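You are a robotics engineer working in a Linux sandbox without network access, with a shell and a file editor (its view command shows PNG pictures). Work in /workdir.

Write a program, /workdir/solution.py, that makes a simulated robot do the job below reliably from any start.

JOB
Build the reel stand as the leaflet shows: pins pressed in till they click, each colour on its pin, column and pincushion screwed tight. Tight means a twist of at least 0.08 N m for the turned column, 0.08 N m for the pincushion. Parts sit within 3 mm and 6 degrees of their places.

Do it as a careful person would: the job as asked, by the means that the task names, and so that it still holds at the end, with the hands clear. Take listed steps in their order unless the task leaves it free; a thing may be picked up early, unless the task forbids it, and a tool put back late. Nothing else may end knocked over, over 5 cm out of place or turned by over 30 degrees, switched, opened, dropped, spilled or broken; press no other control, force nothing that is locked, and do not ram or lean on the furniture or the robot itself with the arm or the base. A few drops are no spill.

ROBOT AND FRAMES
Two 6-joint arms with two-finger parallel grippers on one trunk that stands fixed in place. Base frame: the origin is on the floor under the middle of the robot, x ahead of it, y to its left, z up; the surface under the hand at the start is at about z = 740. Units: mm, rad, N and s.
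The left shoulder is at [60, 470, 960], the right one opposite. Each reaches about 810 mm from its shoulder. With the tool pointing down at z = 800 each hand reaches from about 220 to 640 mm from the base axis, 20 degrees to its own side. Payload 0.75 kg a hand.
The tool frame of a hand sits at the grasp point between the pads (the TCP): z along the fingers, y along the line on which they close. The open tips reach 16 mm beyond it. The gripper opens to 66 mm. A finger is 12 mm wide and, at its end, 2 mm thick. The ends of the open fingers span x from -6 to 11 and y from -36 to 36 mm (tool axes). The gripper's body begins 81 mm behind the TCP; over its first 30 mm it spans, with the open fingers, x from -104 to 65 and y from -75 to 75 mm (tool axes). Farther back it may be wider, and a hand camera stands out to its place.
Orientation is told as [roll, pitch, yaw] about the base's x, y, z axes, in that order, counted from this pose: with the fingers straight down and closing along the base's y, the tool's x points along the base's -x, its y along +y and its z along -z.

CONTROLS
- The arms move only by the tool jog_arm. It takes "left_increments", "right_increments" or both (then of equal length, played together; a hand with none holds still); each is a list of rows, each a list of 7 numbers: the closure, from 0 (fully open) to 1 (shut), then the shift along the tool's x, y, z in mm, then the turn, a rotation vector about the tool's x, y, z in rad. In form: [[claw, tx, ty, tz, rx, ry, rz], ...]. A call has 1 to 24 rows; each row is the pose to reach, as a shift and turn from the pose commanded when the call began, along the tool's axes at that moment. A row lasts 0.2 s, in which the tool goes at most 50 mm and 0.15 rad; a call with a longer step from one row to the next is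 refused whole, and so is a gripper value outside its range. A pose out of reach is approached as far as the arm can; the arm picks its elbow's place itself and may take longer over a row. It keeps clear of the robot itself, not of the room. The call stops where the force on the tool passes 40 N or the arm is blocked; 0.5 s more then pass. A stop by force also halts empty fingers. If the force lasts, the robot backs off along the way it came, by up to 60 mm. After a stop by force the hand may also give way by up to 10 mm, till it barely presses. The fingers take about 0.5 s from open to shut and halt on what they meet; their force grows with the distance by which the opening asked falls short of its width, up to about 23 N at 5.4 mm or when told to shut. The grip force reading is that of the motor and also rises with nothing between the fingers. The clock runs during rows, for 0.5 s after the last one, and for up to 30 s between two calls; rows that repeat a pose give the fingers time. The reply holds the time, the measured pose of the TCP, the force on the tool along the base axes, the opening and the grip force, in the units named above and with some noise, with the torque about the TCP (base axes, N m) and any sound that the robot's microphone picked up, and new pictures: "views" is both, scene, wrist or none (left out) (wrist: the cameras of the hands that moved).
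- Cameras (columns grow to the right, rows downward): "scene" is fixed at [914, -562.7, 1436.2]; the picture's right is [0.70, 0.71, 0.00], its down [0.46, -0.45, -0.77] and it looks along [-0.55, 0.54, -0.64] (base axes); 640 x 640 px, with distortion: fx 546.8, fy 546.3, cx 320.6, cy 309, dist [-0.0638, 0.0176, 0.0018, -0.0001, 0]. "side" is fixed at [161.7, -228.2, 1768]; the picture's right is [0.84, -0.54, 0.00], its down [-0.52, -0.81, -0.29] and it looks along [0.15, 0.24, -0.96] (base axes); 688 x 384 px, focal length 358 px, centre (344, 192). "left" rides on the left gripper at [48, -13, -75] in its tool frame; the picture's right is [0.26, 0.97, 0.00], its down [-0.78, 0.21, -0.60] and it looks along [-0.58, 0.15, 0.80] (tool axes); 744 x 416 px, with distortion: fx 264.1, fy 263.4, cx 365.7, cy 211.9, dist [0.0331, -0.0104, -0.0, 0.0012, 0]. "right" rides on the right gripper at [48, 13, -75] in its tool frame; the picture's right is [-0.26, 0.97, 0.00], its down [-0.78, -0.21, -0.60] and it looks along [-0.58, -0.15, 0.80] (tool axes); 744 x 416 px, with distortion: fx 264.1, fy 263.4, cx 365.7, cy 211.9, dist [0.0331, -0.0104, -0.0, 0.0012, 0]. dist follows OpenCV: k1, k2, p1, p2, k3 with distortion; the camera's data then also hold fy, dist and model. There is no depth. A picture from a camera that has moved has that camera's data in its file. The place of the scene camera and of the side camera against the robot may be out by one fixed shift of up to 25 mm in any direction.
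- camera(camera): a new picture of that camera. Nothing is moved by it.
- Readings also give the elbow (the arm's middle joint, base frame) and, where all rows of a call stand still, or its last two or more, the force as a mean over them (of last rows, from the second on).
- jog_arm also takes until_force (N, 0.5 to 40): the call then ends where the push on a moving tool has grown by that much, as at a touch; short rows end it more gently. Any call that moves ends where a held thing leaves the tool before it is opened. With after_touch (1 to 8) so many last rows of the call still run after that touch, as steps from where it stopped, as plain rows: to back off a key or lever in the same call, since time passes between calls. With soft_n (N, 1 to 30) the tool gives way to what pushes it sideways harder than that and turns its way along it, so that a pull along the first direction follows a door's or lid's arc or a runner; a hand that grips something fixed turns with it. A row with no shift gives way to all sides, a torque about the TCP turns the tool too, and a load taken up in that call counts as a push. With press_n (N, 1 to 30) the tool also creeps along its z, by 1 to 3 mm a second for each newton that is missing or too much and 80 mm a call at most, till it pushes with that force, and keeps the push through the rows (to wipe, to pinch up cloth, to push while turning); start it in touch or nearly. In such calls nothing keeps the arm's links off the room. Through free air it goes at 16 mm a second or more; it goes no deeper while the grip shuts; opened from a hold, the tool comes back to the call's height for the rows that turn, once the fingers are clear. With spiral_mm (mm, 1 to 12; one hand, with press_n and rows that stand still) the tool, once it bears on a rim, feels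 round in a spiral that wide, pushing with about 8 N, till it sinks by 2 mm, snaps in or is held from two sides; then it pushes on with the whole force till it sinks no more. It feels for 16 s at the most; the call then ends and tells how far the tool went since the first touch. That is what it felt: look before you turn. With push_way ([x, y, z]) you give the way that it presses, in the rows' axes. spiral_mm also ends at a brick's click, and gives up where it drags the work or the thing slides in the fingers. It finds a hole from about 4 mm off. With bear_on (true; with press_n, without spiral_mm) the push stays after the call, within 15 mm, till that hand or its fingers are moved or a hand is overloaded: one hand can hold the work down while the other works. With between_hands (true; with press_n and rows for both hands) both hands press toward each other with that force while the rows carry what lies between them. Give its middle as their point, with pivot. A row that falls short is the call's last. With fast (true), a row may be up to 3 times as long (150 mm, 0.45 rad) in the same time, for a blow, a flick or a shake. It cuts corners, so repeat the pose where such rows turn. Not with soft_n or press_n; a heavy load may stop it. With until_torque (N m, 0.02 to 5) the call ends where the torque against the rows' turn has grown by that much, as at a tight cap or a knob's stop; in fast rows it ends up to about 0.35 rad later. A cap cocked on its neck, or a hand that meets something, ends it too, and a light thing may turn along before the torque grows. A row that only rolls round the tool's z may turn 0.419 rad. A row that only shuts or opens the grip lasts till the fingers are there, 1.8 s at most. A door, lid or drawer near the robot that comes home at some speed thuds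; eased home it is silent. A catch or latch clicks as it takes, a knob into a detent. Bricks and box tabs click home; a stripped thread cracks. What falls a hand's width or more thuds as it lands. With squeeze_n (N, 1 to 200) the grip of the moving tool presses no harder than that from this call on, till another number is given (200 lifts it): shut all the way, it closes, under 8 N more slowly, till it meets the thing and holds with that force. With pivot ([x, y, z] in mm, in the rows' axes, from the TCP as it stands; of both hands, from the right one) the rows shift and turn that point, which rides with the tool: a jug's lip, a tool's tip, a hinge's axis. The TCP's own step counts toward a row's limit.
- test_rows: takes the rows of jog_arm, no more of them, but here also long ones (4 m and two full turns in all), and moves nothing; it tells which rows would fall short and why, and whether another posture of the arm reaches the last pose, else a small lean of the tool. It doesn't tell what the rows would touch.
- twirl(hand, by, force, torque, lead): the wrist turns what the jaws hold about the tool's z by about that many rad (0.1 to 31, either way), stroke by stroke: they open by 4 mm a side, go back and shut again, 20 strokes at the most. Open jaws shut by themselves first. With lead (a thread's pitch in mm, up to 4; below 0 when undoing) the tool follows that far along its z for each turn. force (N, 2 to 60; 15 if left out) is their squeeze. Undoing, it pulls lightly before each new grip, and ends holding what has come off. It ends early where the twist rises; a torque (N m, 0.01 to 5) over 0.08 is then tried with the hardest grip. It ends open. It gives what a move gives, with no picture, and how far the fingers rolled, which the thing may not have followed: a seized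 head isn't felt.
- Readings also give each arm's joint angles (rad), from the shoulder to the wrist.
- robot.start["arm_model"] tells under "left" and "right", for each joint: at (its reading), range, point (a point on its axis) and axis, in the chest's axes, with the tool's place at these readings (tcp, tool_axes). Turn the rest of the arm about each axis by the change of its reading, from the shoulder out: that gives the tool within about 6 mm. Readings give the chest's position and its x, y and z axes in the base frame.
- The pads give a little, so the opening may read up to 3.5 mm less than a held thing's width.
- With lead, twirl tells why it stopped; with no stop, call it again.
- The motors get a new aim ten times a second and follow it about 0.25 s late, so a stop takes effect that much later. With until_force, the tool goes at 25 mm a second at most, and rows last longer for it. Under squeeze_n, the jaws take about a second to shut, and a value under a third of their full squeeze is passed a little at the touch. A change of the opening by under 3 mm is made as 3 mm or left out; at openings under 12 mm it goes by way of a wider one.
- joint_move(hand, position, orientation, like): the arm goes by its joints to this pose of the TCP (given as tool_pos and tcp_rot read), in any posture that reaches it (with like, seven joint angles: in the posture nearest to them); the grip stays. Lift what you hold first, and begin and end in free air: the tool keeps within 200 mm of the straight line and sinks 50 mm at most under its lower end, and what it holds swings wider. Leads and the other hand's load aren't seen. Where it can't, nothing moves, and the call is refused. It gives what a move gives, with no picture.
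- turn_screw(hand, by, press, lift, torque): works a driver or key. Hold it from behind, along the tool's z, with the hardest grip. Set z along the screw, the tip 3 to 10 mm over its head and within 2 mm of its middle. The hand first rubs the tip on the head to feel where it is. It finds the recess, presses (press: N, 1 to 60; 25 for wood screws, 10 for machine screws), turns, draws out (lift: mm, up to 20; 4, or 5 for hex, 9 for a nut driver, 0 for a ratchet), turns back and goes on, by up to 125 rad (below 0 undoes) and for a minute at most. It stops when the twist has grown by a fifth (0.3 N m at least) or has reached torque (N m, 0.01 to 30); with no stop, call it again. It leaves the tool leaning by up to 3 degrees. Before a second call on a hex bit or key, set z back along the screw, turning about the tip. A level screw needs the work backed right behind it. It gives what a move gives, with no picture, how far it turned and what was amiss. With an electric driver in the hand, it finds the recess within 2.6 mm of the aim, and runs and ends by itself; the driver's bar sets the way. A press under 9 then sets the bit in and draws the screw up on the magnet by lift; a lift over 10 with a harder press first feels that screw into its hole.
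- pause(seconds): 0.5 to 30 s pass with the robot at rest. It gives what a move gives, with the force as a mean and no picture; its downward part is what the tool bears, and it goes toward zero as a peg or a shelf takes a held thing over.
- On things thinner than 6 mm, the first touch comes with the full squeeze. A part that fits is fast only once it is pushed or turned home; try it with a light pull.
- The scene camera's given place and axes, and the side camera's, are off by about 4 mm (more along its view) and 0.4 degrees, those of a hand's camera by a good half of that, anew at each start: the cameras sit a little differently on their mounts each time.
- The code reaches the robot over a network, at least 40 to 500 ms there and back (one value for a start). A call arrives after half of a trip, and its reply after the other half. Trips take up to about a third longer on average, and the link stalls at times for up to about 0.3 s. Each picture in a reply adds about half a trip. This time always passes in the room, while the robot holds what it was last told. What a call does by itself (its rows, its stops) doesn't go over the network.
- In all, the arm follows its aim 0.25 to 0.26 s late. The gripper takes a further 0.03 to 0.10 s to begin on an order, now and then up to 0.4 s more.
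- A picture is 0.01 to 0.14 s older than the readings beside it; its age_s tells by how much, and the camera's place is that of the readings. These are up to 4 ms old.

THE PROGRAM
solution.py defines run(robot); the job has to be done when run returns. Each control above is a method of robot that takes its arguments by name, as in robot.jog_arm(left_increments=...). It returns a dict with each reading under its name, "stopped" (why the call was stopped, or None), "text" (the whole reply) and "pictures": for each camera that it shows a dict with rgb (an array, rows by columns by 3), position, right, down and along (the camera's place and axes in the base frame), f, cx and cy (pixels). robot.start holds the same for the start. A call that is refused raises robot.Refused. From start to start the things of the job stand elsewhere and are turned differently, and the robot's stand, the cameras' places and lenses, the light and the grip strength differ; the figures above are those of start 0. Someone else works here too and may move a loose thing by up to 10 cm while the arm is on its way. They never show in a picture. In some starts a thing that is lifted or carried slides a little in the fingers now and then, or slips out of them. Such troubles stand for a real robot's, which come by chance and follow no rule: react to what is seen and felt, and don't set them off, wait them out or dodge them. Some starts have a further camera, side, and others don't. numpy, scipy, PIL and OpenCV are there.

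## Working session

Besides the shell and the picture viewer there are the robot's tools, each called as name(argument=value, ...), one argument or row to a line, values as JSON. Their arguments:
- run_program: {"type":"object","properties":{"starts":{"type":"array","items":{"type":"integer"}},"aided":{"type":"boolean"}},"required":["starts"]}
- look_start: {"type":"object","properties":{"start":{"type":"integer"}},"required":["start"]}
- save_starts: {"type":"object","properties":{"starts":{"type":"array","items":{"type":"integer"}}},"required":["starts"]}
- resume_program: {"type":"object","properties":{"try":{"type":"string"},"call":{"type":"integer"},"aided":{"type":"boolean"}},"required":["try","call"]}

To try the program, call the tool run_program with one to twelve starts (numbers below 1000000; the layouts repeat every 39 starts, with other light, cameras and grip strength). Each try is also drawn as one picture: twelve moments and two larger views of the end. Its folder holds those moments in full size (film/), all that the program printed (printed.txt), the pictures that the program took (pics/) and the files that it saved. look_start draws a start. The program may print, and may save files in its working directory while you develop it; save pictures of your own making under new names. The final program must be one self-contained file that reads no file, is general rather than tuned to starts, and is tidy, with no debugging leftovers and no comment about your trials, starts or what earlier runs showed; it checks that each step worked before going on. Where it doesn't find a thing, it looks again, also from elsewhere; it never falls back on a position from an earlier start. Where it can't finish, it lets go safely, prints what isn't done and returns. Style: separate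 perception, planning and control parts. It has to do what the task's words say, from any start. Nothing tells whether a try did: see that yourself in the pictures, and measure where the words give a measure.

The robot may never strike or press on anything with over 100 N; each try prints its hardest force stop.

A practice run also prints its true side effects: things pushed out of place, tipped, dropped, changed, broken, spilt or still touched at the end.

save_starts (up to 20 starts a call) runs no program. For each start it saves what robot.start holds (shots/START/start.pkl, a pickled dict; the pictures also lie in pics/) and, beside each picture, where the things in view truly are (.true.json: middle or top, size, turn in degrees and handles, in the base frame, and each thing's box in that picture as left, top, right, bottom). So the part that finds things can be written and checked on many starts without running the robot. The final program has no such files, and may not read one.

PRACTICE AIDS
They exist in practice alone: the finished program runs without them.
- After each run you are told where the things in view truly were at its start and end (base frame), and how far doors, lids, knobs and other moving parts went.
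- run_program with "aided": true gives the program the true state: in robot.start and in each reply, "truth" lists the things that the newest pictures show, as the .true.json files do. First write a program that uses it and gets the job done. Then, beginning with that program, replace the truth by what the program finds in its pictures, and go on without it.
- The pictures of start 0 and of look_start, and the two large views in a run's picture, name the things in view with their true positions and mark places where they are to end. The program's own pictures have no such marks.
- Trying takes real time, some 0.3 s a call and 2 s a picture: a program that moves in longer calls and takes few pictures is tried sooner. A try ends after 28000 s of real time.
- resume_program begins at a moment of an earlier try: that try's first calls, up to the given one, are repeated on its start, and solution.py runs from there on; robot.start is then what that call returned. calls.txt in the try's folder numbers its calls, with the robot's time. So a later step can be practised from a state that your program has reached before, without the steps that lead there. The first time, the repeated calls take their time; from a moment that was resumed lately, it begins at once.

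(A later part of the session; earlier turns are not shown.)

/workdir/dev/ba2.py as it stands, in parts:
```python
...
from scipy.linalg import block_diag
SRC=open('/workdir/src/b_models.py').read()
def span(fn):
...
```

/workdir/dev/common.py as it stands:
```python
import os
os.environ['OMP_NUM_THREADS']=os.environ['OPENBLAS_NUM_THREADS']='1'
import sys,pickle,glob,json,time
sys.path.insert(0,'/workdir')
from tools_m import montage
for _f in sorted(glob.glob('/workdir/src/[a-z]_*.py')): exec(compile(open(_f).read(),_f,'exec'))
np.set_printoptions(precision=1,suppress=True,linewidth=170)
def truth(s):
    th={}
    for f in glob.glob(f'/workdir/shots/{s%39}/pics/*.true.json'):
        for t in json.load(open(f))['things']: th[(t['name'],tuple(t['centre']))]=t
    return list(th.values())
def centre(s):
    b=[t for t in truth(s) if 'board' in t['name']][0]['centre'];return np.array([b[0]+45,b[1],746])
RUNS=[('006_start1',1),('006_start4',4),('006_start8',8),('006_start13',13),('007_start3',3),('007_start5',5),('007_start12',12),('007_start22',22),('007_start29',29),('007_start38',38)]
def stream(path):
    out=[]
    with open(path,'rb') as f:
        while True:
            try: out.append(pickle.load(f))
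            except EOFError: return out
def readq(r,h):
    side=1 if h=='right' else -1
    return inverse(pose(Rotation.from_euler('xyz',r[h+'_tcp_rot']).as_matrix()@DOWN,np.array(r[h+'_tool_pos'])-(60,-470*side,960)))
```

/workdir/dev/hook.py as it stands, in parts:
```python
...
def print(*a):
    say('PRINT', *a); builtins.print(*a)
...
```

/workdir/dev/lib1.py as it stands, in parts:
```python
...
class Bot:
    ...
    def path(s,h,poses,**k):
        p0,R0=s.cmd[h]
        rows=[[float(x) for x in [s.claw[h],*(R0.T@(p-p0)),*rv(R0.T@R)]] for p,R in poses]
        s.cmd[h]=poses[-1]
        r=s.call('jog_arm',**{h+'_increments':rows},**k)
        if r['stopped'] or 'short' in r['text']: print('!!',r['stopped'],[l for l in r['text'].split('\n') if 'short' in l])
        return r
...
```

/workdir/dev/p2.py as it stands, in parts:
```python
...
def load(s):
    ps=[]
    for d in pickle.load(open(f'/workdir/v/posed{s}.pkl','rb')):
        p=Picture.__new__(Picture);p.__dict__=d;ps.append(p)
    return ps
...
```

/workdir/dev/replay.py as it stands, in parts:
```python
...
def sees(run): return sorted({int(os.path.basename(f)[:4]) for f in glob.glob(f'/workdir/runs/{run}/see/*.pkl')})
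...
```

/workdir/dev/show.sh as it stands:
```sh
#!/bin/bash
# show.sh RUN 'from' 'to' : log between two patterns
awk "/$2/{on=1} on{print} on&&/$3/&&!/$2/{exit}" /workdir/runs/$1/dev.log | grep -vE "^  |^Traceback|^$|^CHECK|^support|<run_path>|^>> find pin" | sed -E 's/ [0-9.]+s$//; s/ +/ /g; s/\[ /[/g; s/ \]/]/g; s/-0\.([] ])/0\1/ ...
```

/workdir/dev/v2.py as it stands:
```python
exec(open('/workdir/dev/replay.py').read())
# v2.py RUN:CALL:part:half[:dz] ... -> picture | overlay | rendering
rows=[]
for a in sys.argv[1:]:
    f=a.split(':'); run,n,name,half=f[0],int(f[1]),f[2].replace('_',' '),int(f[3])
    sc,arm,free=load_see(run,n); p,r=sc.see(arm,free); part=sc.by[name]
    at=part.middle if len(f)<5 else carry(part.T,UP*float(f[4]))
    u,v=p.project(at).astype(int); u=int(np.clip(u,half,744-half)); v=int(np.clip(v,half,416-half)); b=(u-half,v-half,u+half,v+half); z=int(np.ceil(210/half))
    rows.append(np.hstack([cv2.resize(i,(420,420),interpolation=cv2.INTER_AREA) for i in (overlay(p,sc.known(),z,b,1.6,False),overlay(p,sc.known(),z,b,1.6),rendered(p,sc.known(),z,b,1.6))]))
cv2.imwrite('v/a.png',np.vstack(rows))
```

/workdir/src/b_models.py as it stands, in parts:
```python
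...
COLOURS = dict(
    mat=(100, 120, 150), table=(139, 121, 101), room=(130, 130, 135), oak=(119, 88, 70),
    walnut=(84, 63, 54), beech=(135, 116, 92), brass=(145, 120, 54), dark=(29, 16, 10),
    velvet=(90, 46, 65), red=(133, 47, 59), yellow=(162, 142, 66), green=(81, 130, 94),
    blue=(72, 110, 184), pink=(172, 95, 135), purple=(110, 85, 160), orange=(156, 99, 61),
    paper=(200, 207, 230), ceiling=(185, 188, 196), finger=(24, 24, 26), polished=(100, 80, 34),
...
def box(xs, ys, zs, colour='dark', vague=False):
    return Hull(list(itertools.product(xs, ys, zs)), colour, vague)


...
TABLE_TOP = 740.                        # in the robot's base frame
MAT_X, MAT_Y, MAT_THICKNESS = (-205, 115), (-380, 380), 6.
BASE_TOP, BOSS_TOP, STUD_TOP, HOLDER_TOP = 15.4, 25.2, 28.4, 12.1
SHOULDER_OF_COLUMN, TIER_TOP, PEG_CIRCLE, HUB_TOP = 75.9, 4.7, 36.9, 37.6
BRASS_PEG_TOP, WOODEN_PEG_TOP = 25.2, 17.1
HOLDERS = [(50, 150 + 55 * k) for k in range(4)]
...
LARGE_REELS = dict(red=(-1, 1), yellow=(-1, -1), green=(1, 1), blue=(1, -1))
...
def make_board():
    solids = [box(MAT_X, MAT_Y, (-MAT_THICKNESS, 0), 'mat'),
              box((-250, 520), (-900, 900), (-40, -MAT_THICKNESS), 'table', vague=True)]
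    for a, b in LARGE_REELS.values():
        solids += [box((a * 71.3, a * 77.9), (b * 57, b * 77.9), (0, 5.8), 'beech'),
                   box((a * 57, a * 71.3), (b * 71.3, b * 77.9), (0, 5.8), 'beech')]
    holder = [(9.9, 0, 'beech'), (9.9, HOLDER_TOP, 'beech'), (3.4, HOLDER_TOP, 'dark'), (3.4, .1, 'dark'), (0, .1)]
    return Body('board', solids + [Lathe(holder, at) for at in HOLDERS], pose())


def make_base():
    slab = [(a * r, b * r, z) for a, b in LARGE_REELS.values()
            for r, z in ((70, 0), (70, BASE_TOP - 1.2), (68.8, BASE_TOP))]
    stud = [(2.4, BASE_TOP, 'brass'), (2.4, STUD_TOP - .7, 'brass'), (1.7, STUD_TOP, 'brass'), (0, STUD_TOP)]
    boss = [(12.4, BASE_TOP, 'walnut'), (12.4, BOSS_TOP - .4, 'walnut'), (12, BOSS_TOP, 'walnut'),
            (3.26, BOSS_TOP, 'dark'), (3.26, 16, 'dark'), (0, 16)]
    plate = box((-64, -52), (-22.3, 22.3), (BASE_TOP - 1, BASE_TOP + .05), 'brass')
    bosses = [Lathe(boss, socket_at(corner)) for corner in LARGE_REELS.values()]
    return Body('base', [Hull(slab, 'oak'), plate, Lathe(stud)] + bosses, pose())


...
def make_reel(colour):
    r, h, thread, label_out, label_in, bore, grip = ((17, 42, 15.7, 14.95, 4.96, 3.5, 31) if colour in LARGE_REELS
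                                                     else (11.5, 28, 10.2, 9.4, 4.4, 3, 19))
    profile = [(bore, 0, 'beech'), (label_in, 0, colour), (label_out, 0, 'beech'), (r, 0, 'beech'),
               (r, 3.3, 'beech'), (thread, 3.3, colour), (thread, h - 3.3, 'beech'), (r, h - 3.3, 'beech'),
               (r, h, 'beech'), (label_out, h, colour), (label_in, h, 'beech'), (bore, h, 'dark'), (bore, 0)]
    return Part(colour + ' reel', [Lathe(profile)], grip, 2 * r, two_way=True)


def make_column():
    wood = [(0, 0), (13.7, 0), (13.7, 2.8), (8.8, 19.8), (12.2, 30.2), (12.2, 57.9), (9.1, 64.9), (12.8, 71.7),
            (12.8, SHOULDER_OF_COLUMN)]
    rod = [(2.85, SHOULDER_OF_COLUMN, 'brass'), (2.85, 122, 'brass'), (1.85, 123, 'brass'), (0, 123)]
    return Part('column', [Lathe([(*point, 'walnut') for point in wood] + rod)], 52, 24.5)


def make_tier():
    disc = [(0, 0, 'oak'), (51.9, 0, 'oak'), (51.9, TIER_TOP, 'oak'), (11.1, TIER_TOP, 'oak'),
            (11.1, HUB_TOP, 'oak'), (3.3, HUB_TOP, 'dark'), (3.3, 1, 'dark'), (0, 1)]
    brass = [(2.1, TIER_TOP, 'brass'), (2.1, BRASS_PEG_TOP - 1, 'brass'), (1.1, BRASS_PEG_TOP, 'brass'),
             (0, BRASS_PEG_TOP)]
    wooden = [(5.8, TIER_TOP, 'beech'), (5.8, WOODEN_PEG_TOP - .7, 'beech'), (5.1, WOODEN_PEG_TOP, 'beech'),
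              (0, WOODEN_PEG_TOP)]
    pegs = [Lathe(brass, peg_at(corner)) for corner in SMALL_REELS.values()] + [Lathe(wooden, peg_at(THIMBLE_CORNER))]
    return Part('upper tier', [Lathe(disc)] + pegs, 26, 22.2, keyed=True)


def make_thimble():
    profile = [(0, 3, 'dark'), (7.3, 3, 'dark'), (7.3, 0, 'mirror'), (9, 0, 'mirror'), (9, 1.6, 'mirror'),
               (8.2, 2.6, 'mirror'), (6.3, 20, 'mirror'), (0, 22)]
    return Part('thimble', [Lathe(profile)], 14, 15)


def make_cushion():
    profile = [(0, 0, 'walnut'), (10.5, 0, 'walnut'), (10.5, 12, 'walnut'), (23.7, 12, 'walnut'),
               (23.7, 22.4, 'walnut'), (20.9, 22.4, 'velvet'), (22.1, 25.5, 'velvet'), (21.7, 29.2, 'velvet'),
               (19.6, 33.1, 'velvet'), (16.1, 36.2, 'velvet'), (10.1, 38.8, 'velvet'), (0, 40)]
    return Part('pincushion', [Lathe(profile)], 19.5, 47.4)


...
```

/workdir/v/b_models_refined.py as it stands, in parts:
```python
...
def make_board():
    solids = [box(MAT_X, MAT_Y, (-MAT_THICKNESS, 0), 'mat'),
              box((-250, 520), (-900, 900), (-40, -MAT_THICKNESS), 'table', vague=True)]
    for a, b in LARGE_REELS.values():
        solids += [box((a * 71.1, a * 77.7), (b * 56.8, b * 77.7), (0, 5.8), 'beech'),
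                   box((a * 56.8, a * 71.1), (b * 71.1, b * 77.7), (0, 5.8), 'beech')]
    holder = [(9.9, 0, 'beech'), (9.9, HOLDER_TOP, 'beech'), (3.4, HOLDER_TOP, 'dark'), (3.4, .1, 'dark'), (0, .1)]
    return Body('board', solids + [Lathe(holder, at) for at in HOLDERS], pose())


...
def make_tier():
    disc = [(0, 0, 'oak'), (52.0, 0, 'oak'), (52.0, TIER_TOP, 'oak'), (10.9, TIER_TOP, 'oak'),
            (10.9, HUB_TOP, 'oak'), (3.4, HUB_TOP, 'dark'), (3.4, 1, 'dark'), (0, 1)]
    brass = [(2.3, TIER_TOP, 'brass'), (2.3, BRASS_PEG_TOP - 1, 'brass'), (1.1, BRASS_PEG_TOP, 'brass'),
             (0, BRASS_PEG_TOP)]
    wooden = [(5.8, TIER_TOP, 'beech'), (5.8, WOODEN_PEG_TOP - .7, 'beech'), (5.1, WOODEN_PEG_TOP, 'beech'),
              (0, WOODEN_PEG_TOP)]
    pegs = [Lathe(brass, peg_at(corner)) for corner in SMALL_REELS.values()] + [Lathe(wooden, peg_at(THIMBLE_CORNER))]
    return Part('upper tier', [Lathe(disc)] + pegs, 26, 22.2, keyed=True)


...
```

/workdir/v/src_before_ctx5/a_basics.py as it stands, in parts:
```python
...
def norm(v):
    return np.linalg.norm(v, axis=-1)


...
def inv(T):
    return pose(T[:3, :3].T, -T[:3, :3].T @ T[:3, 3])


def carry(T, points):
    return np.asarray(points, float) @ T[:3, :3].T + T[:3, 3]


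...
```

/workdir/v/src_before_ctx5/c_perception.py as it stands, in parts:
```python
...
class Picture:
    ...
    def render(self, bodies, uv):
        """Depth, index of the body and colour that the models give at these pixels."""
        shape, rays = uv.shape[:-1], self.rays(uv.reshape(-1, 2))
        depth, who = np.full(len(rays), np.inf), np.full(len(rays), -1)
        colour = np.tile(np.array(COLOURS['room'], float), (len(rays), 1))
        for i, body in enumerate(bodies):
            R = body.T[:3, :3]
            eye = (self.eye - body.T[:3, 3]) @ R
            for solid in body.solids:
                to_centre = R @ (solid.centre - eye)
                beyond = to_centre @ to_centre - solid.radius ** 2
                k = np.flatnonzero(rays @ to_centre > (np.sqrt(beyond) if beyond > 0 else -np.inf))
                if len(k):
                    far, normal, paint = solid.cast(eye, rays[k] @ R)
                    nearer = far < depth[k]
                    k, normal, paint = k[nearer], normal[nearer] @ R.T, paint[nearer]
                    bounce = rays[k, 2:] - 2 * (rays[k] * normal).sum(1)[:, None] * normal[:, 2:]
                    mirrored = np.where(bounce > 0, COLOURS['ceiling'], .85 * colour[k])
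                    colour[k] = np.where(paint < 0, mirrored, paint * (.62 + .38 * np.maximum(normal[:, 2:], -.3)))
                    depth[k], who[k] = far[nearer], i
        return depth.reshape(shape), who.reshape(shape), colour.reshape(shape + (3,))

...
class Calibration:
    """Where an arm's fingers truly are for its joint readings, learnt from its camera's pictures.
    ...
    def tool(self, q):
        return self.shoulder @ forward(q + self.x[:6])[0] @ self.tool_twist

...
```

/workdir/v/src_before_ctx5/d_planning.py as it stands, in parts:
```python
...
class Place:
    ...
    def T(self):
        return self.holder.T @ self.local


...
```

View /workdir/v/a.png

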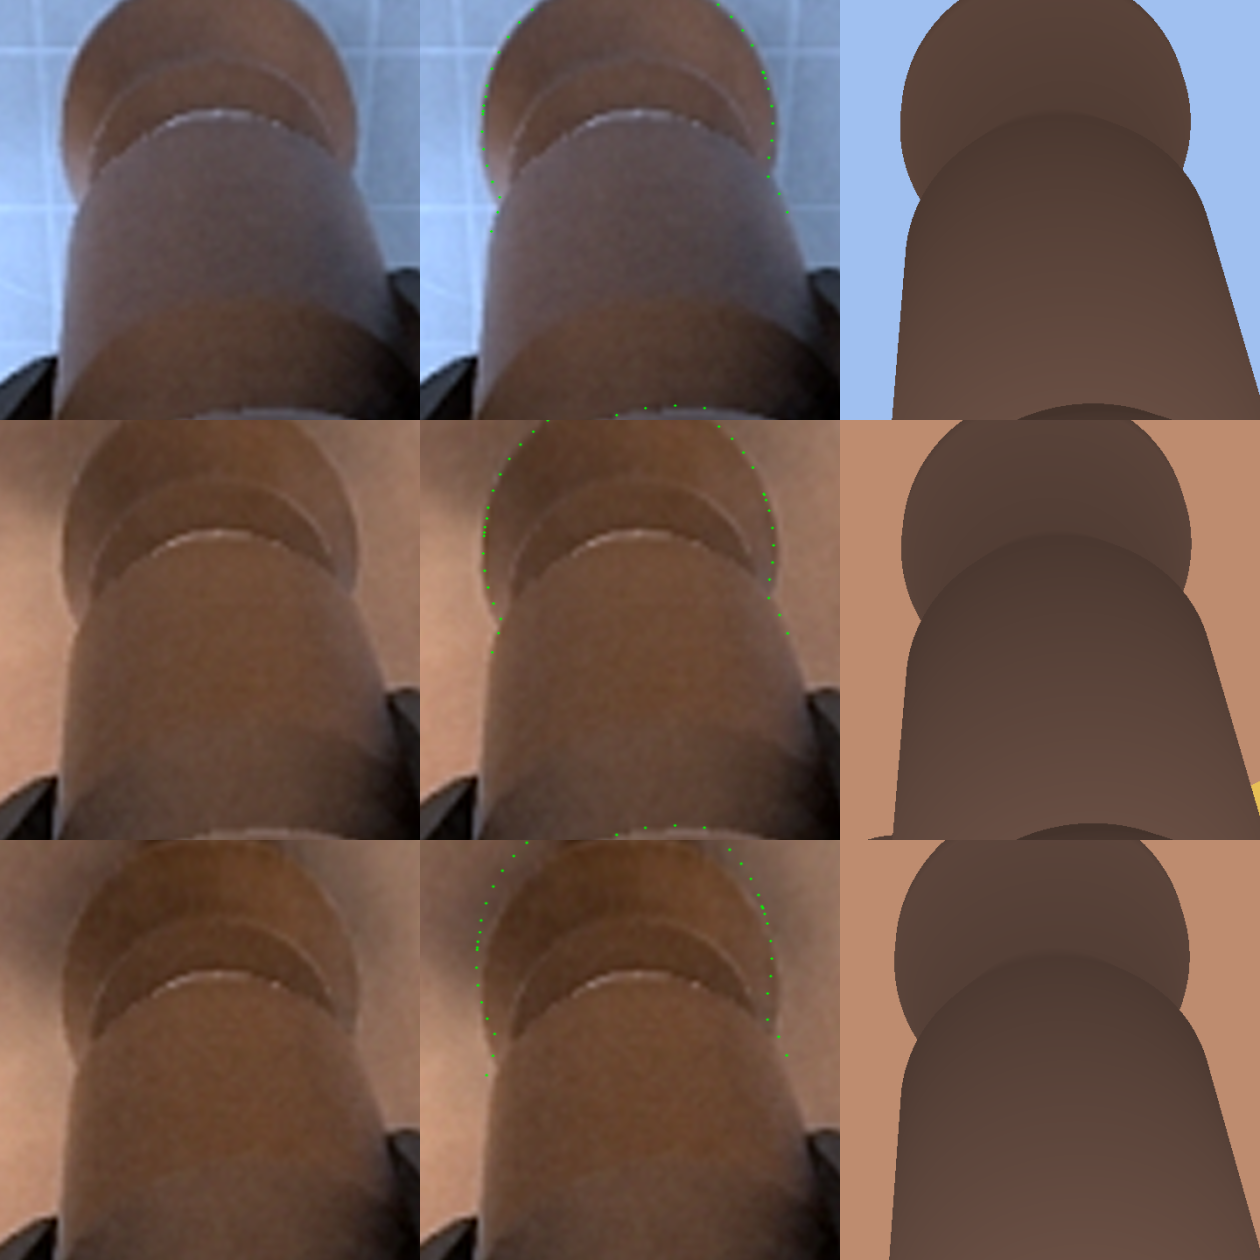

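```bash
cd /workdir; cat > dev/side.py <<'E'
exec(open('/workdir/dev/replay.py').read())
name=sys.argv[1].replace('_',' '); out=[]
for run in sorted(glob.glob('runs/01[567]_*')):
    run=os.path.basename(run)
    for n in sees(run):
        d=pickle.load(open(f'runs/{run}/see/{n:04d}.pkl','rb')); T=d['poses'][name][0]
        if T is None or d['load']==name: continue
        c=Calibration.__new__(Calibration); c.__dict__=d['cal']; C=c.tool(d['q'])@c.mount
        h=dict(column=123,thimble=22,pincushion=40)[name]
        P=carry(inv(C)@T,[(0,0,0),(0,0,h)]); uv=P[:,:2]/P[:,2:]*264+(366,212)
        if (P[:,2]>30).all() and (uv>15).all() and (uv<(730,400)).all(): out.append((norm(uv[0]-uv[1]),run,n,round(T[2,2],1),round(T[2,3])))
seen=set()
for o in sorted(out,reverse=True):
    if (o[1],o[3]) not in seen: print(o); seen.add((o[1],o[3]))
E
python dev/side.py column | head -8; python dev/side.py thimble | head -12
```

```text
(np.float64(337.58624896350227), '017_start23', 179, np.float64(1.0), 20)
(np.float64(333.55513085467146), '017_start47', 92, np.float64(1.0), 16)
(np.float64(309.9566981052958), '017_start2', 27, np.float64(1.0), 0)
(np.float64(306.01263459898223), '015_start51', 332, np.float64(1.0), 17)
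(np.float64(273.72842876990916), '017_start42', 63, np.float64(1.0), 20)
(np.float64(272.5572907892559), '016_start39', 39, np.float64(1.0), 21)
(np.float64(267.05536975805524), '016_start4', 53, np.float64(1.0), 0)
(np.float64(242.78375638864796), '016_start21', 27, np.float64(1.0), 0)
(np.float64(58.25486053990178), '015_start0', 215, np.float64(1.0), 0)
(np.float64(57.715114200151284), '017_start65', 113, np.float64(1.0), 0)
(np.float64(50.56223027345164), '017_start47', 189, np.float64(1.0), 0)
(np.float64(46.27550056369387), '017_start2', 191, np.float64(1.0), 0)
(np.float64(44.92410519290107), '017_start56', 264, np.float64(0.0), 6)
(np.float64(35.099399265283836), '016_start8', 20, np.float64(1.0), 0)
(np.float64(31.572742814770578), '016_start21', 88, np.float64(1.0), 0)
(np.float64(31.032790703787565), '016_start4', 258, np.float64(1.0), 0)
(np.float64(30.2394082218701), '017_start23', 123, np.float64(1.0), 0)
(np.float64(28.89561683372921), '016_start59', 77, np.float64(1.0), 0)
(np.float64(25.80526291129317), '017_start59', 87, np.float64(1.0), 0)
(np.float64(20.900389155580154), '017_start42', 87, np.float64(1.0), 0)
```

```bash
cd /workdir; python dev/v2.py 017_start2:27:column:190 016_start21:27:column:140 017_start2:27:column:70:20; cp v/a.png v/b.png; python dev/v2.py 017_start65:113:thimble:45 017_start47:189:thimble:45 017_start56:264:thimble:45
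```

```text
(no output)
```

View /workdir/v/b.png

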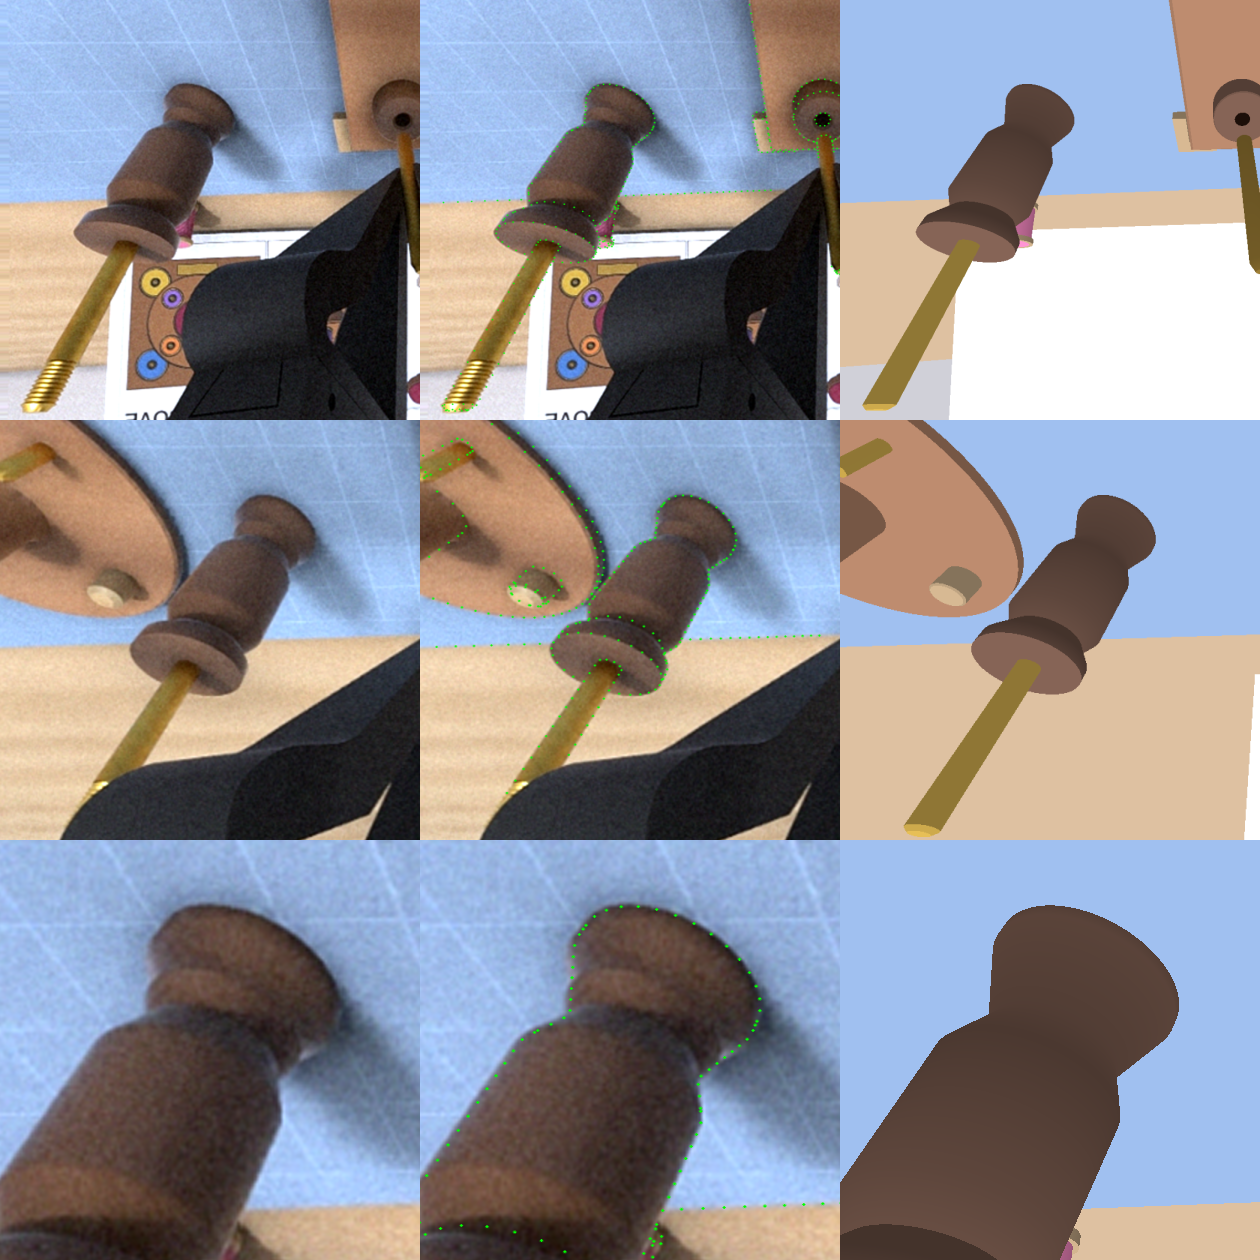

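View /workdir/v/a.png

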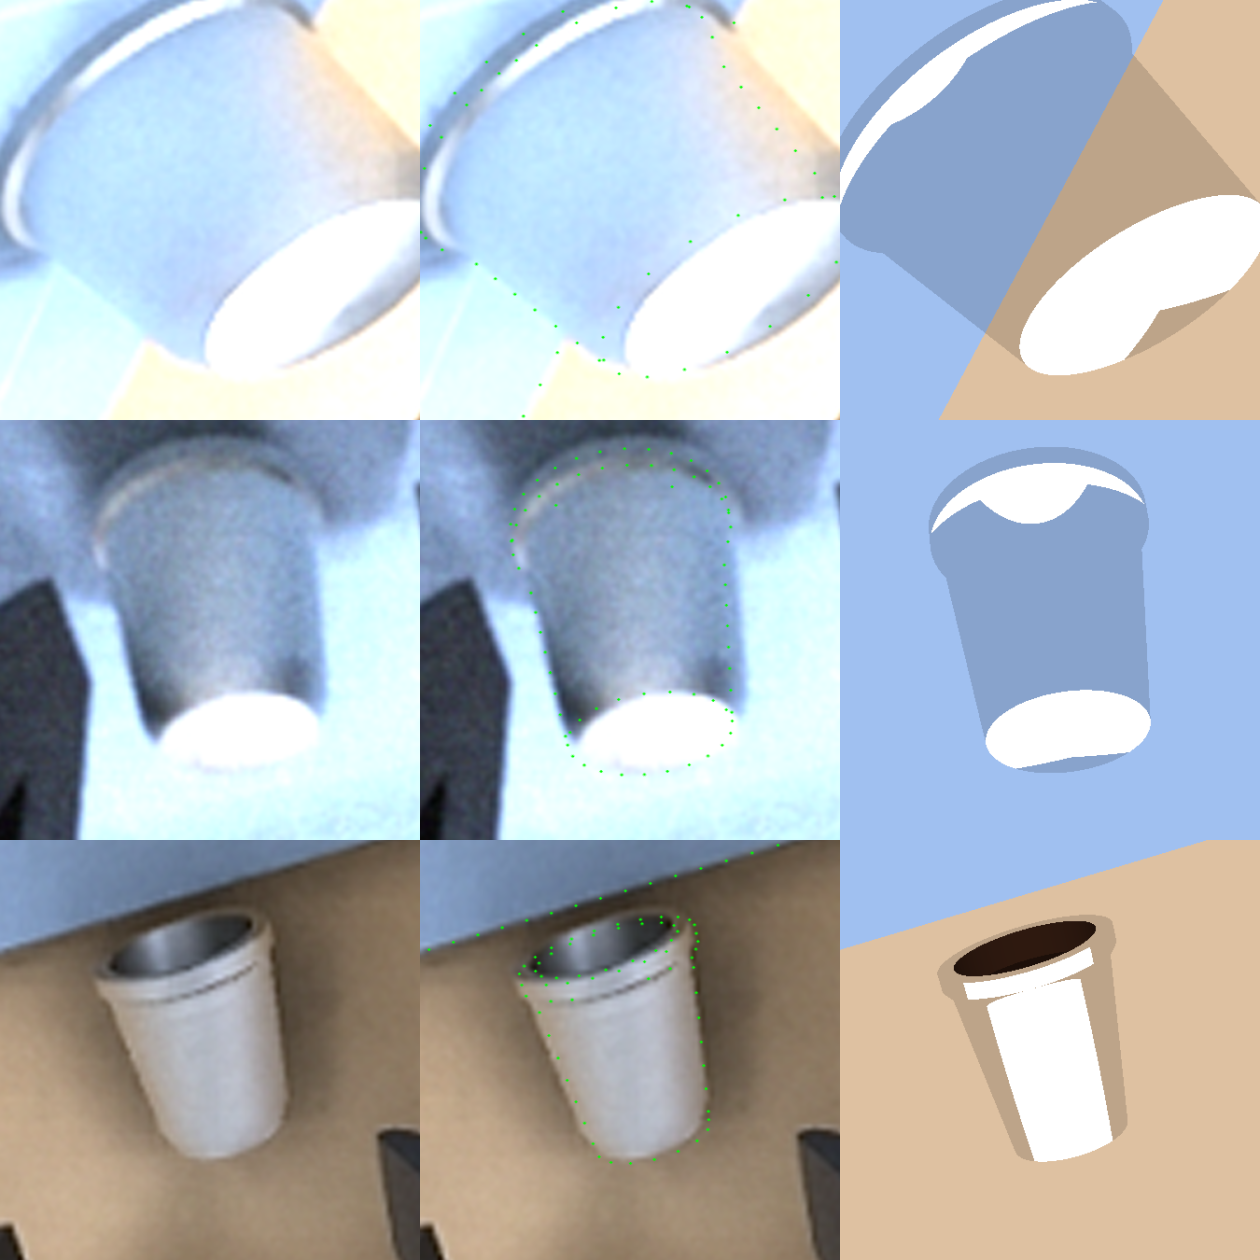

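```bash
cd /workdir; cp v/b_models_refined.py /tmp/ref1.py; python - <<'E'
p='/workdir/src/b_models.py'; s=open(p).read()
def rep(a,b):
    global s
    assert a in s, a
    s=s.replace(a,b)
rep("BASE_TOP, BOSS_TOP, STUD_TOP, HOLDER_TOP = 15.4, 25.2, 28.4, 12.1","BASE_TOP, BOSS_TOP, STUD_TOP, HOLDER_TOP = 15., 24.8, 27.8, 12.")
rep("75.9, 4.7, 36.9, 37.6","76., 4.4, 36.9, 37.3")
rep("BRASS_PEG_TOP, WOODEN_PEG_TOP = 25.2, 17.1","BRASS_PEG_TOP, WOODEN_PEG_TOP = 25.1, 16.8")
rep("[(0, 0), (13.7, 0), (13.7, 2.8), (8.8, 19.8), (12.2, 30.2), (12.2, 57.9), (9.1, 64.9), (12.8, 71.7),\n            (12.8, SHOULDER_OF_COLUMN)]",
    "[(0, 0), (13.9, 0), (13.9, 2.5), (9.5, 10.5), (10.8, 15.5), (8.5, 21), (12.25, 30.2), (12.25, 58), (9, 65.5),\n            (12.8, 71.3), (12.8, SHOULDER_OF_COLUMN)]")
rep("""    profile = [(0, 3, 'dark'), (7.3, 3, 'dark'), (7.3, 0, 'mirror'), (9, 0, 'mirror'), (9, 1.6, 'mirror'),
               (8.2, 2.6, 'mirror'), (6.3, 20, 'mirror'), (0, 22)]""","""    profile = [(0, 3, 'dark'), (7.3, 3, 'dark'), (7.3, 0, 'mirror'), (9, 0, 'mirror'), (9, 2.1, 'mirror'),
               (8.2, 2.4, 'mirror'), (6.4, 20.2, 'mirror'), (3.6, 21.5, 'mirror'), (0, 22)]""")
rep("""(20.9, 22.4, 'velvet'), (22.1, 25.5, 'velvet'), (21.7, 29.2, 'velvet'),
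               (19.6, 33.1, 'velvet'), (16.1, 36.2, 'velvet'), (10.1, 38.8, 'velvet'), (0, 40)]""","""(20.9, 22.4, 'velvet'), (22.3, 26.5, 'velvet'), (20.7, 30.5, 'velvet'),
               (17.9, 35, 'velvet'), (10.9, 38, 'velvet'), (0, 40)]""")
open(p,'w').write(s)
p='/workdir/src/c_perception.py'; s=open(p).read()
rep("""                    mirrored = np.where(bounce > 0, COLOURS['ceiling'], .85 * colour[k])
""","""                    skyward = .5 + .5 * np.tanh(2.5 * bounce + .2)
                    mirrored = skyward * COLOURS['ceiling'] + (1 - skyward) * .75 * colour[k].sum(0) / max(len(k), 1)
""")
open(p,'w').write(s)
E
cat > dev/ba2.json <<'E'
{"": "205 115 380 15. 24.8 27.8 12. 76. 4.4 36.9 37.3 25.1 16.8 50 150 55",
 "make_board": "71.3 77.9 57 5.8 9.9 3.4",
 "make_base": "70 68.8 2.4 12.4 3.26 64 52 22.3",
 "make_column": "13.9 2.5 9.5 10.5 10.8 15.5 8.5 21 12.25 30.2 58 9 65.5 12.8 71.3 2.85 123",
 "make_tier": "51.9 11.1 3.3 2.1 5.8",
 "make_reel": "17 42 15.7 14.95 4.96 3.5 11.5 28 10.2 9.4 4.4 3.3",
 "make_thimble": "9 2.1 8.2 2.4 6.4 20.2 3.6 21.5",
 "make_cushion": "12 23.7 22.4 20.9 22.3 26.5 20.7 30.5 17.9 35 10.9 38"}
E
rm -f v/ba2.pkl; timeout 570 python dev/ba2.py 2,1.5,1.5,1.2 2
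```

```text
503
2.0 503 51 board:0.96 base:0.74 pin 1:0.82 pin 2:0.85 pin 3:0.84 pin 4:0.87 upper tier:0.63 pincushion:0.61 column:0.69 red reel:0.90 green reel:0.89 blue reel:0.93 pink reel:0.84 purple reel:0.89 orange reel:0.79 thimble:0.58 yellow reel:0.91
1.5 503 51 board:0.96 base:0.77 pin 1:0.82 pin 2:0.85 pin 3:0.84 pin 4:0.87 upper tier:0.63 pincushion:0.60 column:0.74 red reel:0.90 green reel:0.89 blue reel:0.94 pink reel:0.85 purple reel:0.90 orange reel:0.80 thimble:0.49 yellow reel:0.91
1.5 503 51 board:0.96 base:0.77 pin 1:0.82 pin 2:0.85 pin 3:0.84 pin 4:0.87 upper tier:0.64 pincushion:0.60 column:0.74 red reel:0.90 green reel:0.89 blue reel:0.94 pink reel:0.85 purple reel:0.90 orange reel:0.80 thimble:0.49 yellow reel:0.91
1.2 503 47 board:0.96 base:0.77 pin 1:0.82 pin 2:0.85 pin 3:0.84 pin 4:0.87 upper tier:0.64 pincushion:0.60 column:0.75 red reel:0.90 green reel:0.89 blue reel:0.94 pink reel:0.86 purple reel:0.90 orange reel:0.80 thimble:0.48 yellow reel:0.91
 205->204.43(-0.03~0.03) 115->114.71(-0.01~0.02) 380->379.76(-0.02~0.04) 15.->14.89(-0.07~0.02) 24.8->24.65(-0.06~0.02) 27.8->27.51(-0.10~0.06) 12.->11.95(-0.00~0.01) 76.->76.12(-0.02~0.03) 4.4->4.76(-0.01~0.04) 36.9->36.75(+0.02~0.03) 37.3->37.61(-0.00~0.05) 25.1->25.33(-0.03~0.05) 16.8->17.14(-0.03~0.06) 50->50.03(-0.00~0.01) 150->149.94(-0.01~0.02) 55->55.03(-0.00~0.01)
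make_board 71.3->71.09(-0.02~0.02) 77.9->77.71(-0.00~0.01) 57->56.82(-0.00~0.02) 5.8->5.77(-0.01~0.02) 9.9->9.93(-0.00~0.00) 3.4->3.37(+0.00~0.01)
make_base 70->69.91(+0.03~0.01) 68.8->69.13(+0.12~0.01) 2.4->2.69(+0.03~0.03) 12.4->12.46(+0.00~0.01) 3.26->3.33(-0.01~0.01) 64->64.12(+0.03~0.02) 52->52.10(+0.03~0.02) 22.3->22.24(+0.02~0.02)
make_column 13.9->13.92(-0.02~0.02) 2.5->3.03(+0.09~0.12) 9.5->10.80(+0.11~0.11) 10.5->9.60(-0.50~0.27) 10.8->10.68(+0.00~0.04) 15.5->14.40(-0.02~0.15) 8.5->8.53(+0.10~0.07) 21->19.66(-0.05~0.11) 12.25->12.27(+0.00~0.01) 30.2->30.26(+0.04~0.07) 58->58.04(-0.02~0.07) 9->8.89(-0.01~0.04) 65.5->66.07(+0.05~0.07) 12.8->12.83(+0.01~0.01) 71.3->71.22(-0.00~0.04) 2.85->2.83(+0.00~0.00) 123->123.07(-0.02~0.03)
make_tier 51.9->51.90(+0.01~0.03) 11.1->10.86(+0.01~0.02) 3.3->3.45(-0.01~0.03) 2.1->2.28(+0.02~0.02) 5.8->5.73(+0.01~0.03)
make_reel 17->16.77(-0.00~0.01) 42->41.79(+0.01~0.02) 15.7->15.66(+0.00~0.01) 14.95->14.91(-0.00~0.01) 4.96->4.87(+0.00~0.01) 3.5->3.41(-0.01~0.02) 11.5->11.28(-0.01~0.01) 28->27.83(-0.01~0.02) 10.2->10.23(+0.01~0.01) 9.4->9.50(+0.00~0.01) 4.4->4.39(-0.00~0.01) 3.3->3.20(+0.02~0.01)
make_thimble 9->9.80(+0.01~0.04) 2.1->2.20(+0.12~0.25) 8.2->9.29(+0.07~0.10) 2.4->2.89(+0.01~0.35) 6.4->5.97(+0.01~0.03) 20.2->20.59(-0.05~0.06) 3.6->2.06(-0.35~0.27) 21.5->22.07(+0.08~0.16)
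make_cushion 12->11.82(+0.01~0.05) 23.7->23.64(+0.01~0.02) 22.4->22.31(-0.00~0.04) 20.9->20.88(+0.01~0.04) 22.3->22.09(-0.02~0.02) 26.5->27.05(+0.03~0.04) 20.7->20.32(-0.11~0.10) 30.5->30.86(+0.21~0.20) 17.9->17.99(+0.00~0.02) 35->34.88(-0.03~0.03) 10.9->14.31(+0.95~0.27) 38->36.56(-0.30~0.11)
```

```bash
cd /workdir; cat > dev/edit.py <<'E'
class F:
    def __init__(s,n): s.p='/workdir/src/'+n if '/' not in n else n; s.s=open(s.p).read()
    def rep(s,a,b):
        assert s.s.count(a)==1,(s.s.count(a),a); s.s=s.s.replace(a,b); open(s.p,'w').write(s.s); return s
    def between(s,a,b,new):
        i=s.s.index(a); j=s.s.index(b,i+1) if b else len(s.s); s.s=s.s[:i]+new+s.s[j:]; open(s.p,'w').write(s.s); return s
E
python - <<'E'
exec(open('/workdir/dev/edit.py').read())
f=F('b_models.py')
f.rep("(-205, 115), (-380, 380), 6.","(-204.5, 114.7), (-379.8, 379.8), 6.")
f.rep("15., 24.8, 27.8, 12.","15., 24.7, 27.8, 12.")
f.rep("76., 4.4, 36.9, 37.3","76.1, 4.7, 36.8, 37.6")
f.rep("25.1, 16.8","25.3, 17.1")
f.rep("""box((a * 71.3, a * 77.9), (b * 57, b * 77.9), (0, 5.8), 'beech'),
                   box((a * 57, a * 71.3), (b * 71.3, b * 77.9)""","""box((a * 71.1, a * 77.7), (b * 56.8, b * 77.7), (0, 5.8), 'beech'),
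                   box((a * 56.8, a * 71.1), (b * 71.1, b * 77.7)""")
f.rep("((70, 0), (70, BASE_TOP - 1.2), (68.8, BASE_TOP))","((69.9, 0), (69.9, BASE_TOP - 1), (69.1, BASE_TOP))")
f.rep("[(2.4, BASE_TOP, 'brass'), (2.4, STUD_TOP - .7, 'brass'), (1.7, STUD_TOP, 'brass')","[(2.7, BASE_TOP, 'brass'), (2.7, STUD_TOP - .8, 'brass'), (1.9, STUD_TOP, 'brass')")
f.rep("(3.26, BOSS_TOP, 'dark'), (3.26, 16, 'dark')","(3.33, BOSS_TOP, 'dark'), (3.33, 16, 'dark')")
f.rep("""((17, 42, 15.7, 14.95, 4.96, 3.5, 31) if colour in LARGE_REELS
                                                     else (11.5, 28, 10.2, 9.4, 4.4, 3, 19))""","""((16.8, 41.9, 15.7, 14.9, 4.9, 3.4, 31) if colour in LARGE_REELS
                                                     else (11.3, 27.9, 10.2, 9.5, 4.4, 3, 19))""")
f.rep("""[(0, 0), (13.9, 0), (13.9, 2.5), (9.5, 10.5), (10.8, 15.5), (8.5, 21), (12.25, 30.2), (12.25, 58), (9, 65.5),
            (12.8, 71.3), (12.8, SHOULDER_OF_COLUMN)]""","""[(0, 0), (13.9, 0), (13.9, 3), (10.8, 9.5), (10.7, 14.4), (8.5, 19.7), (12.25, 30.2), (12.25, 58), (8.9, 66),
            (12.8, 71.2), (12.8, SHOULDER_OF_COLUMN)]""")
f.rep("""(11.1, TIER_TOP, 'oak'),
            (11.1, HUB_TOP, 'oak'), (3.3, HUB_TOP, 'dark'), (3.3, 1, 'dark')""","""(10.9, TIER_TOP, 'oak'),
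            (10.9, HUB_TOP, 'oak'), (3.45, HUB_TOP, 'dark'), (3.45, 1, 'dark')""")
f.rep("[(2.1, TIER_TOP, 'brass'), (2.1, BRASS_PEG_TOP - 1, 'brass'), (1.1,","[(2.3, TIER_TOP, 'brass'), (2.3, BRASS_PEG_TOP - 1, 'brass'), (1.3,")
f.rep("""(22.3, 26.5, 'velvet'), (20.7, 30.5, 'velvet'),
               (17.9, 35, 'velvet'), (10.9, 38, 'velvet'), (0, 40)]""","""(22.1, 27, 'velvet'), (20.3, 30.9, 'velvet'),
               (18, 34.9, 'velvet'), (12.5, 37.4, 'velvet'), (0, 40)]""")
E
python - <<'E'
exec(open('/workdir/dev/common.py').read())
for n,name,k,r in stream('/workdir/runs/017_start56/calls.pkl')[200:203]:
    t=r['truth']; t=t['things'] if isinstance(t,dict) else t
    print([x for x in t if 'foot' in x['name'] or 'column' in x['name']][:2]); break
E
for r in 017_start47 017_start65; do dev/show.sh $r '=== thimble' '=== pinc' | grep -v "^#[0-9]* t" | sed -E 's/see . q[0-9.]+ n[0-9]+ tool\[[^]]*\] base\[[^]]*\] \| //; s/yaw.*//' | head -32; done
```

```text
[{'name': 'turned column', 'centre': [492.0, -191.0, 824.0], 'size': [26.0, 26.0, 123.0], 'yaw': 82.0, 'tilt': 0, 'foot_top_z': [762.0, 885.0]}, {'name': 'stand foot', 'centre': [492.0, -191.0, 760.0], 'size': [140.0, 140.0, 28.0], 'yaw': -90.0, 'tilt': 0, 'foot_top_z': [746.0, 774.0]}]
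========== thimble t585 cpu41
>> find thimble [6. -181. 11.] err[0 0 0] tilt 0/0 
>> plan thimble cost 3.5 right pitch 30 to [26.17 26.28 97.39]
#188 see r q0.89 n239 tool[0.6 -0.4 -0.1] base[-0.6 0.7]
settle thimble 0.39
#188 thimble q0.56 n56 d[0 -0.1 0] [0 0 0] z0.1 err[-0.4 -0.8 0.1] tilt 0/0 
#189 thimble q0.32 n76 d[0.6 0 0.4] [-0.1 0.1 -0.1] z0.4 err[0.3 -0.9 0.4] tilt 0/0 
#190 thimble q0.36 n75 d[0.1 -0.2 0.1] [-0.1 0.1 -0.2] z0.5 err[0.4 -1. 0.5] tilt 0/0 
#191 thimble q0.48 n78 d[-0.1 -0.3 0.1] [-0.1 0.3 -1.8] z0.7 err[0.4 -1.3 0.7] tilt 1/0 
#192 thimble q0.51 n64 d[0 0 -1.5] [-0.2 2.9 0.1] z2.4 err[-0.4 -2.5 1.4] tilt 3/0 
#194 thimble q0.26 n57 d[-0.1 0 0] [-0.1 0.2 0.1] z43.3 err[-0.1 -1.6 1.3] tilt 4/0 
>> plan_put cost 1.2 pitch 33 arc 0
#195 thimble q0.49 n64 d[0.4 0.2 -0.2] [-0.1 0.6 0.1] z127.3 err[-1.5 -0.7 1.3] tilt 1/3 
#196 thimble q0.64 n29 d[-0.2 0.1 0.1] [-0.1 -0.6 0.1] z109.2 err[-2.2 -0.5 2.2] tilt 0/4 
>> line_up miss[1.57 0.71 16.19] offset[0 0]
>> sink thimble miss[1.57 0.71 15.66] entry 12.4
#201 thimble q0.51 n63 d[0.2 0 -0.4] [0 0.1 0] z128.5 err[-1.9 -1.4 2.5] tilt 0/3 
#202 thimble q0.58 n64 d[0.2 -0.1 -0.4] [0.2 -0.1 -0.1] z117.6 err[-2.4 -1.9 2.6] tilt 0/4 
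>> line_up miss[-0.19 0.27 17.12] offset[-0.4 -0.2]
>> sink thimble miss[-0.16 -0.08 14.37] entry 12.4
#207 thimble q0.47 n65 d[0.4 0.2 -0.9] [-0.2 1.7 0.1] z130.5 err[-2.5 -2.2 2.5] tilt 2/1 
#208 thimble q0.67 n40 d[-0.2 0.1 -0.3] [-0.1 -0.9 0.1] z114.8 err[-3.4 -2.2 2.8] tilt 1/2 
>> line_up miss[-0.44 -0.87 17.42] offset[-0.4 -0.2]
>> sink thimble miss[0.94 -0.58 14.68] entry 12.4
#211 thimble q0.39 n67 d[0.7 0.1 -1.2] [0 1.9 0.1] z124.3 err[-3.2 -2.2 3.3] tilt 2/3 
#212 thimble q0.47 n50 d[0.1 0 -0.2] [0.2 0.3 -0.1] z115.1 err[-3.7 -2.1 3.1] tilt 0/1 
>> line_up miss[-0.86 -0.33 15.82] offset[-1. 0.4]
>> sink thimble miss[-0.86 -0.33 15.79] entry 12.4
#215 thimble q0.35 n68 d[0.1 0 0] [-0.1 0.5 0.1] z125.0 err[-3.2 -2.4 3.] tilt 1/1 
#216 thimble q0.54 n44 d[-0.1 0 -0.1] [0.1 -0.3 -0.1] z114.6 err[-4.2 -2.4 3.6] tilt 0/0 
>> line_up miss[-0.31 1.86 17.15] offset[-0.8 1.6]
>> sink thimble miss[-0.31 1.86 16.71] entry 12.4
========== thimble t453 cpu38
>> find thimble [-195. -59. 11.] err[0 0 0] tilt 0/0 
>> plan thimble cost 3.0 right pitch 25 to [21.88 29.42 97.22]
#168 see r q0.87 n257 tool[-0.3 0.1 -0.4] base[0 -0.2]
settle thimble 0.34
#168 thimble q0.48 n58 d[0.1 0 0] [0 0 0] z0.0 err[0.1 -0.5 0] tilt 0/0 
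#169 thimble q0.55 n77 d[0.1 0 0] [0 0.1 -0.2] z-0.0 err[0.1 -0.5 0] tilt 0/0 
#170 thimble q0.50 n79 d[0 -0.1 0] [0 0.1 -0.3] z-0.0 err[0.2 -0.6 0] tilt 0/0 
#171 thimble q0.45 n78 d[-0.1 0 -0.1] [-0.1 0.2 -0.1] z-0.1 err[0.1 -0.5 -0.1] tilt 1/0 
#172 thimble q0.50 n60 d[-0.6 0.1 -3.] [-0.4 3.1 0.2] z2.7 err[0.2 -2.1 0.7] tilt 3/1 
#174 thimble q0.32 n59 d[0.1 0 -0.1] [-0.2 0.7 0.1] z44.6 err[-0.2 -1.2 0.6] tilt 3/1 
>> plan_put cost 0.9 pitch 29 arc 0
#175 thimble q0.42 n61 d[0.4 0.2 0] [-0.2 0.6 0.2] z127.4 err[-1.1 -1. 1.4] tilt 1/4 
#176 thimble q0.54 n58 d[0.1 0 -0.2] [-0.1 -0.1 0.1] z114.3 err[-2.2 -0.7 1.3] tilt 0/5 
>> line_up miss[-0.4 0.73 14.42] offset[0 0]
>> sink thimble miss[-0.02 0.14 13.37] entry 12.4
#180 thimble q0.48 n60 d[0.1 0.1 -0.2] [0 0.1 0] z123.9 err[-1.7 -0.5 0.9] tilt 1/4 
#181 thimble q0.55 n53 d[0.1 -0.1 -0.2] [0.1 -0.3 -0.1] z112.3 err[-1.8 -1.5 1.3] tilt 0/5 
>> line_up miss[0.77 0.07 14.5] offset[0 -0.2]
>> sink thimble miss[1.47 -0.07 13.51] entry 12.4
#185 thimble q0.47 n63 d[0.4 0.1 -0.6] [-0.1 1.5 0.1] z124.5 err[-2.4 -1.3 1.5] tilt 2/2 
#186 thimble q0.49 n62 d[0.1 0 -0.2] [0 0 0] z113.2 err[-2.4 -0.9 2.2] tilt 0/4 
>> line_up miss[-0.53 -0.49 15.98] offset[-0.6 -0.2]
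>> sink thimble miss[-0.98 -0.47 2.73] entry 12.4
#193 thimble q0.58 n45 d[-0.1 0 2.6] [-0.2 1.3 0] z99.8 err[-1.6 -0.5 1.8] tilt 1/0 
========== pincushion t510 cpu41
```

```bash
cd /workdir; python dev/v2.py 017_start47:192:thimble:45 017_start47:194:thimble:45 017_start47:202:thimble:45
```

```text
(no output)
```

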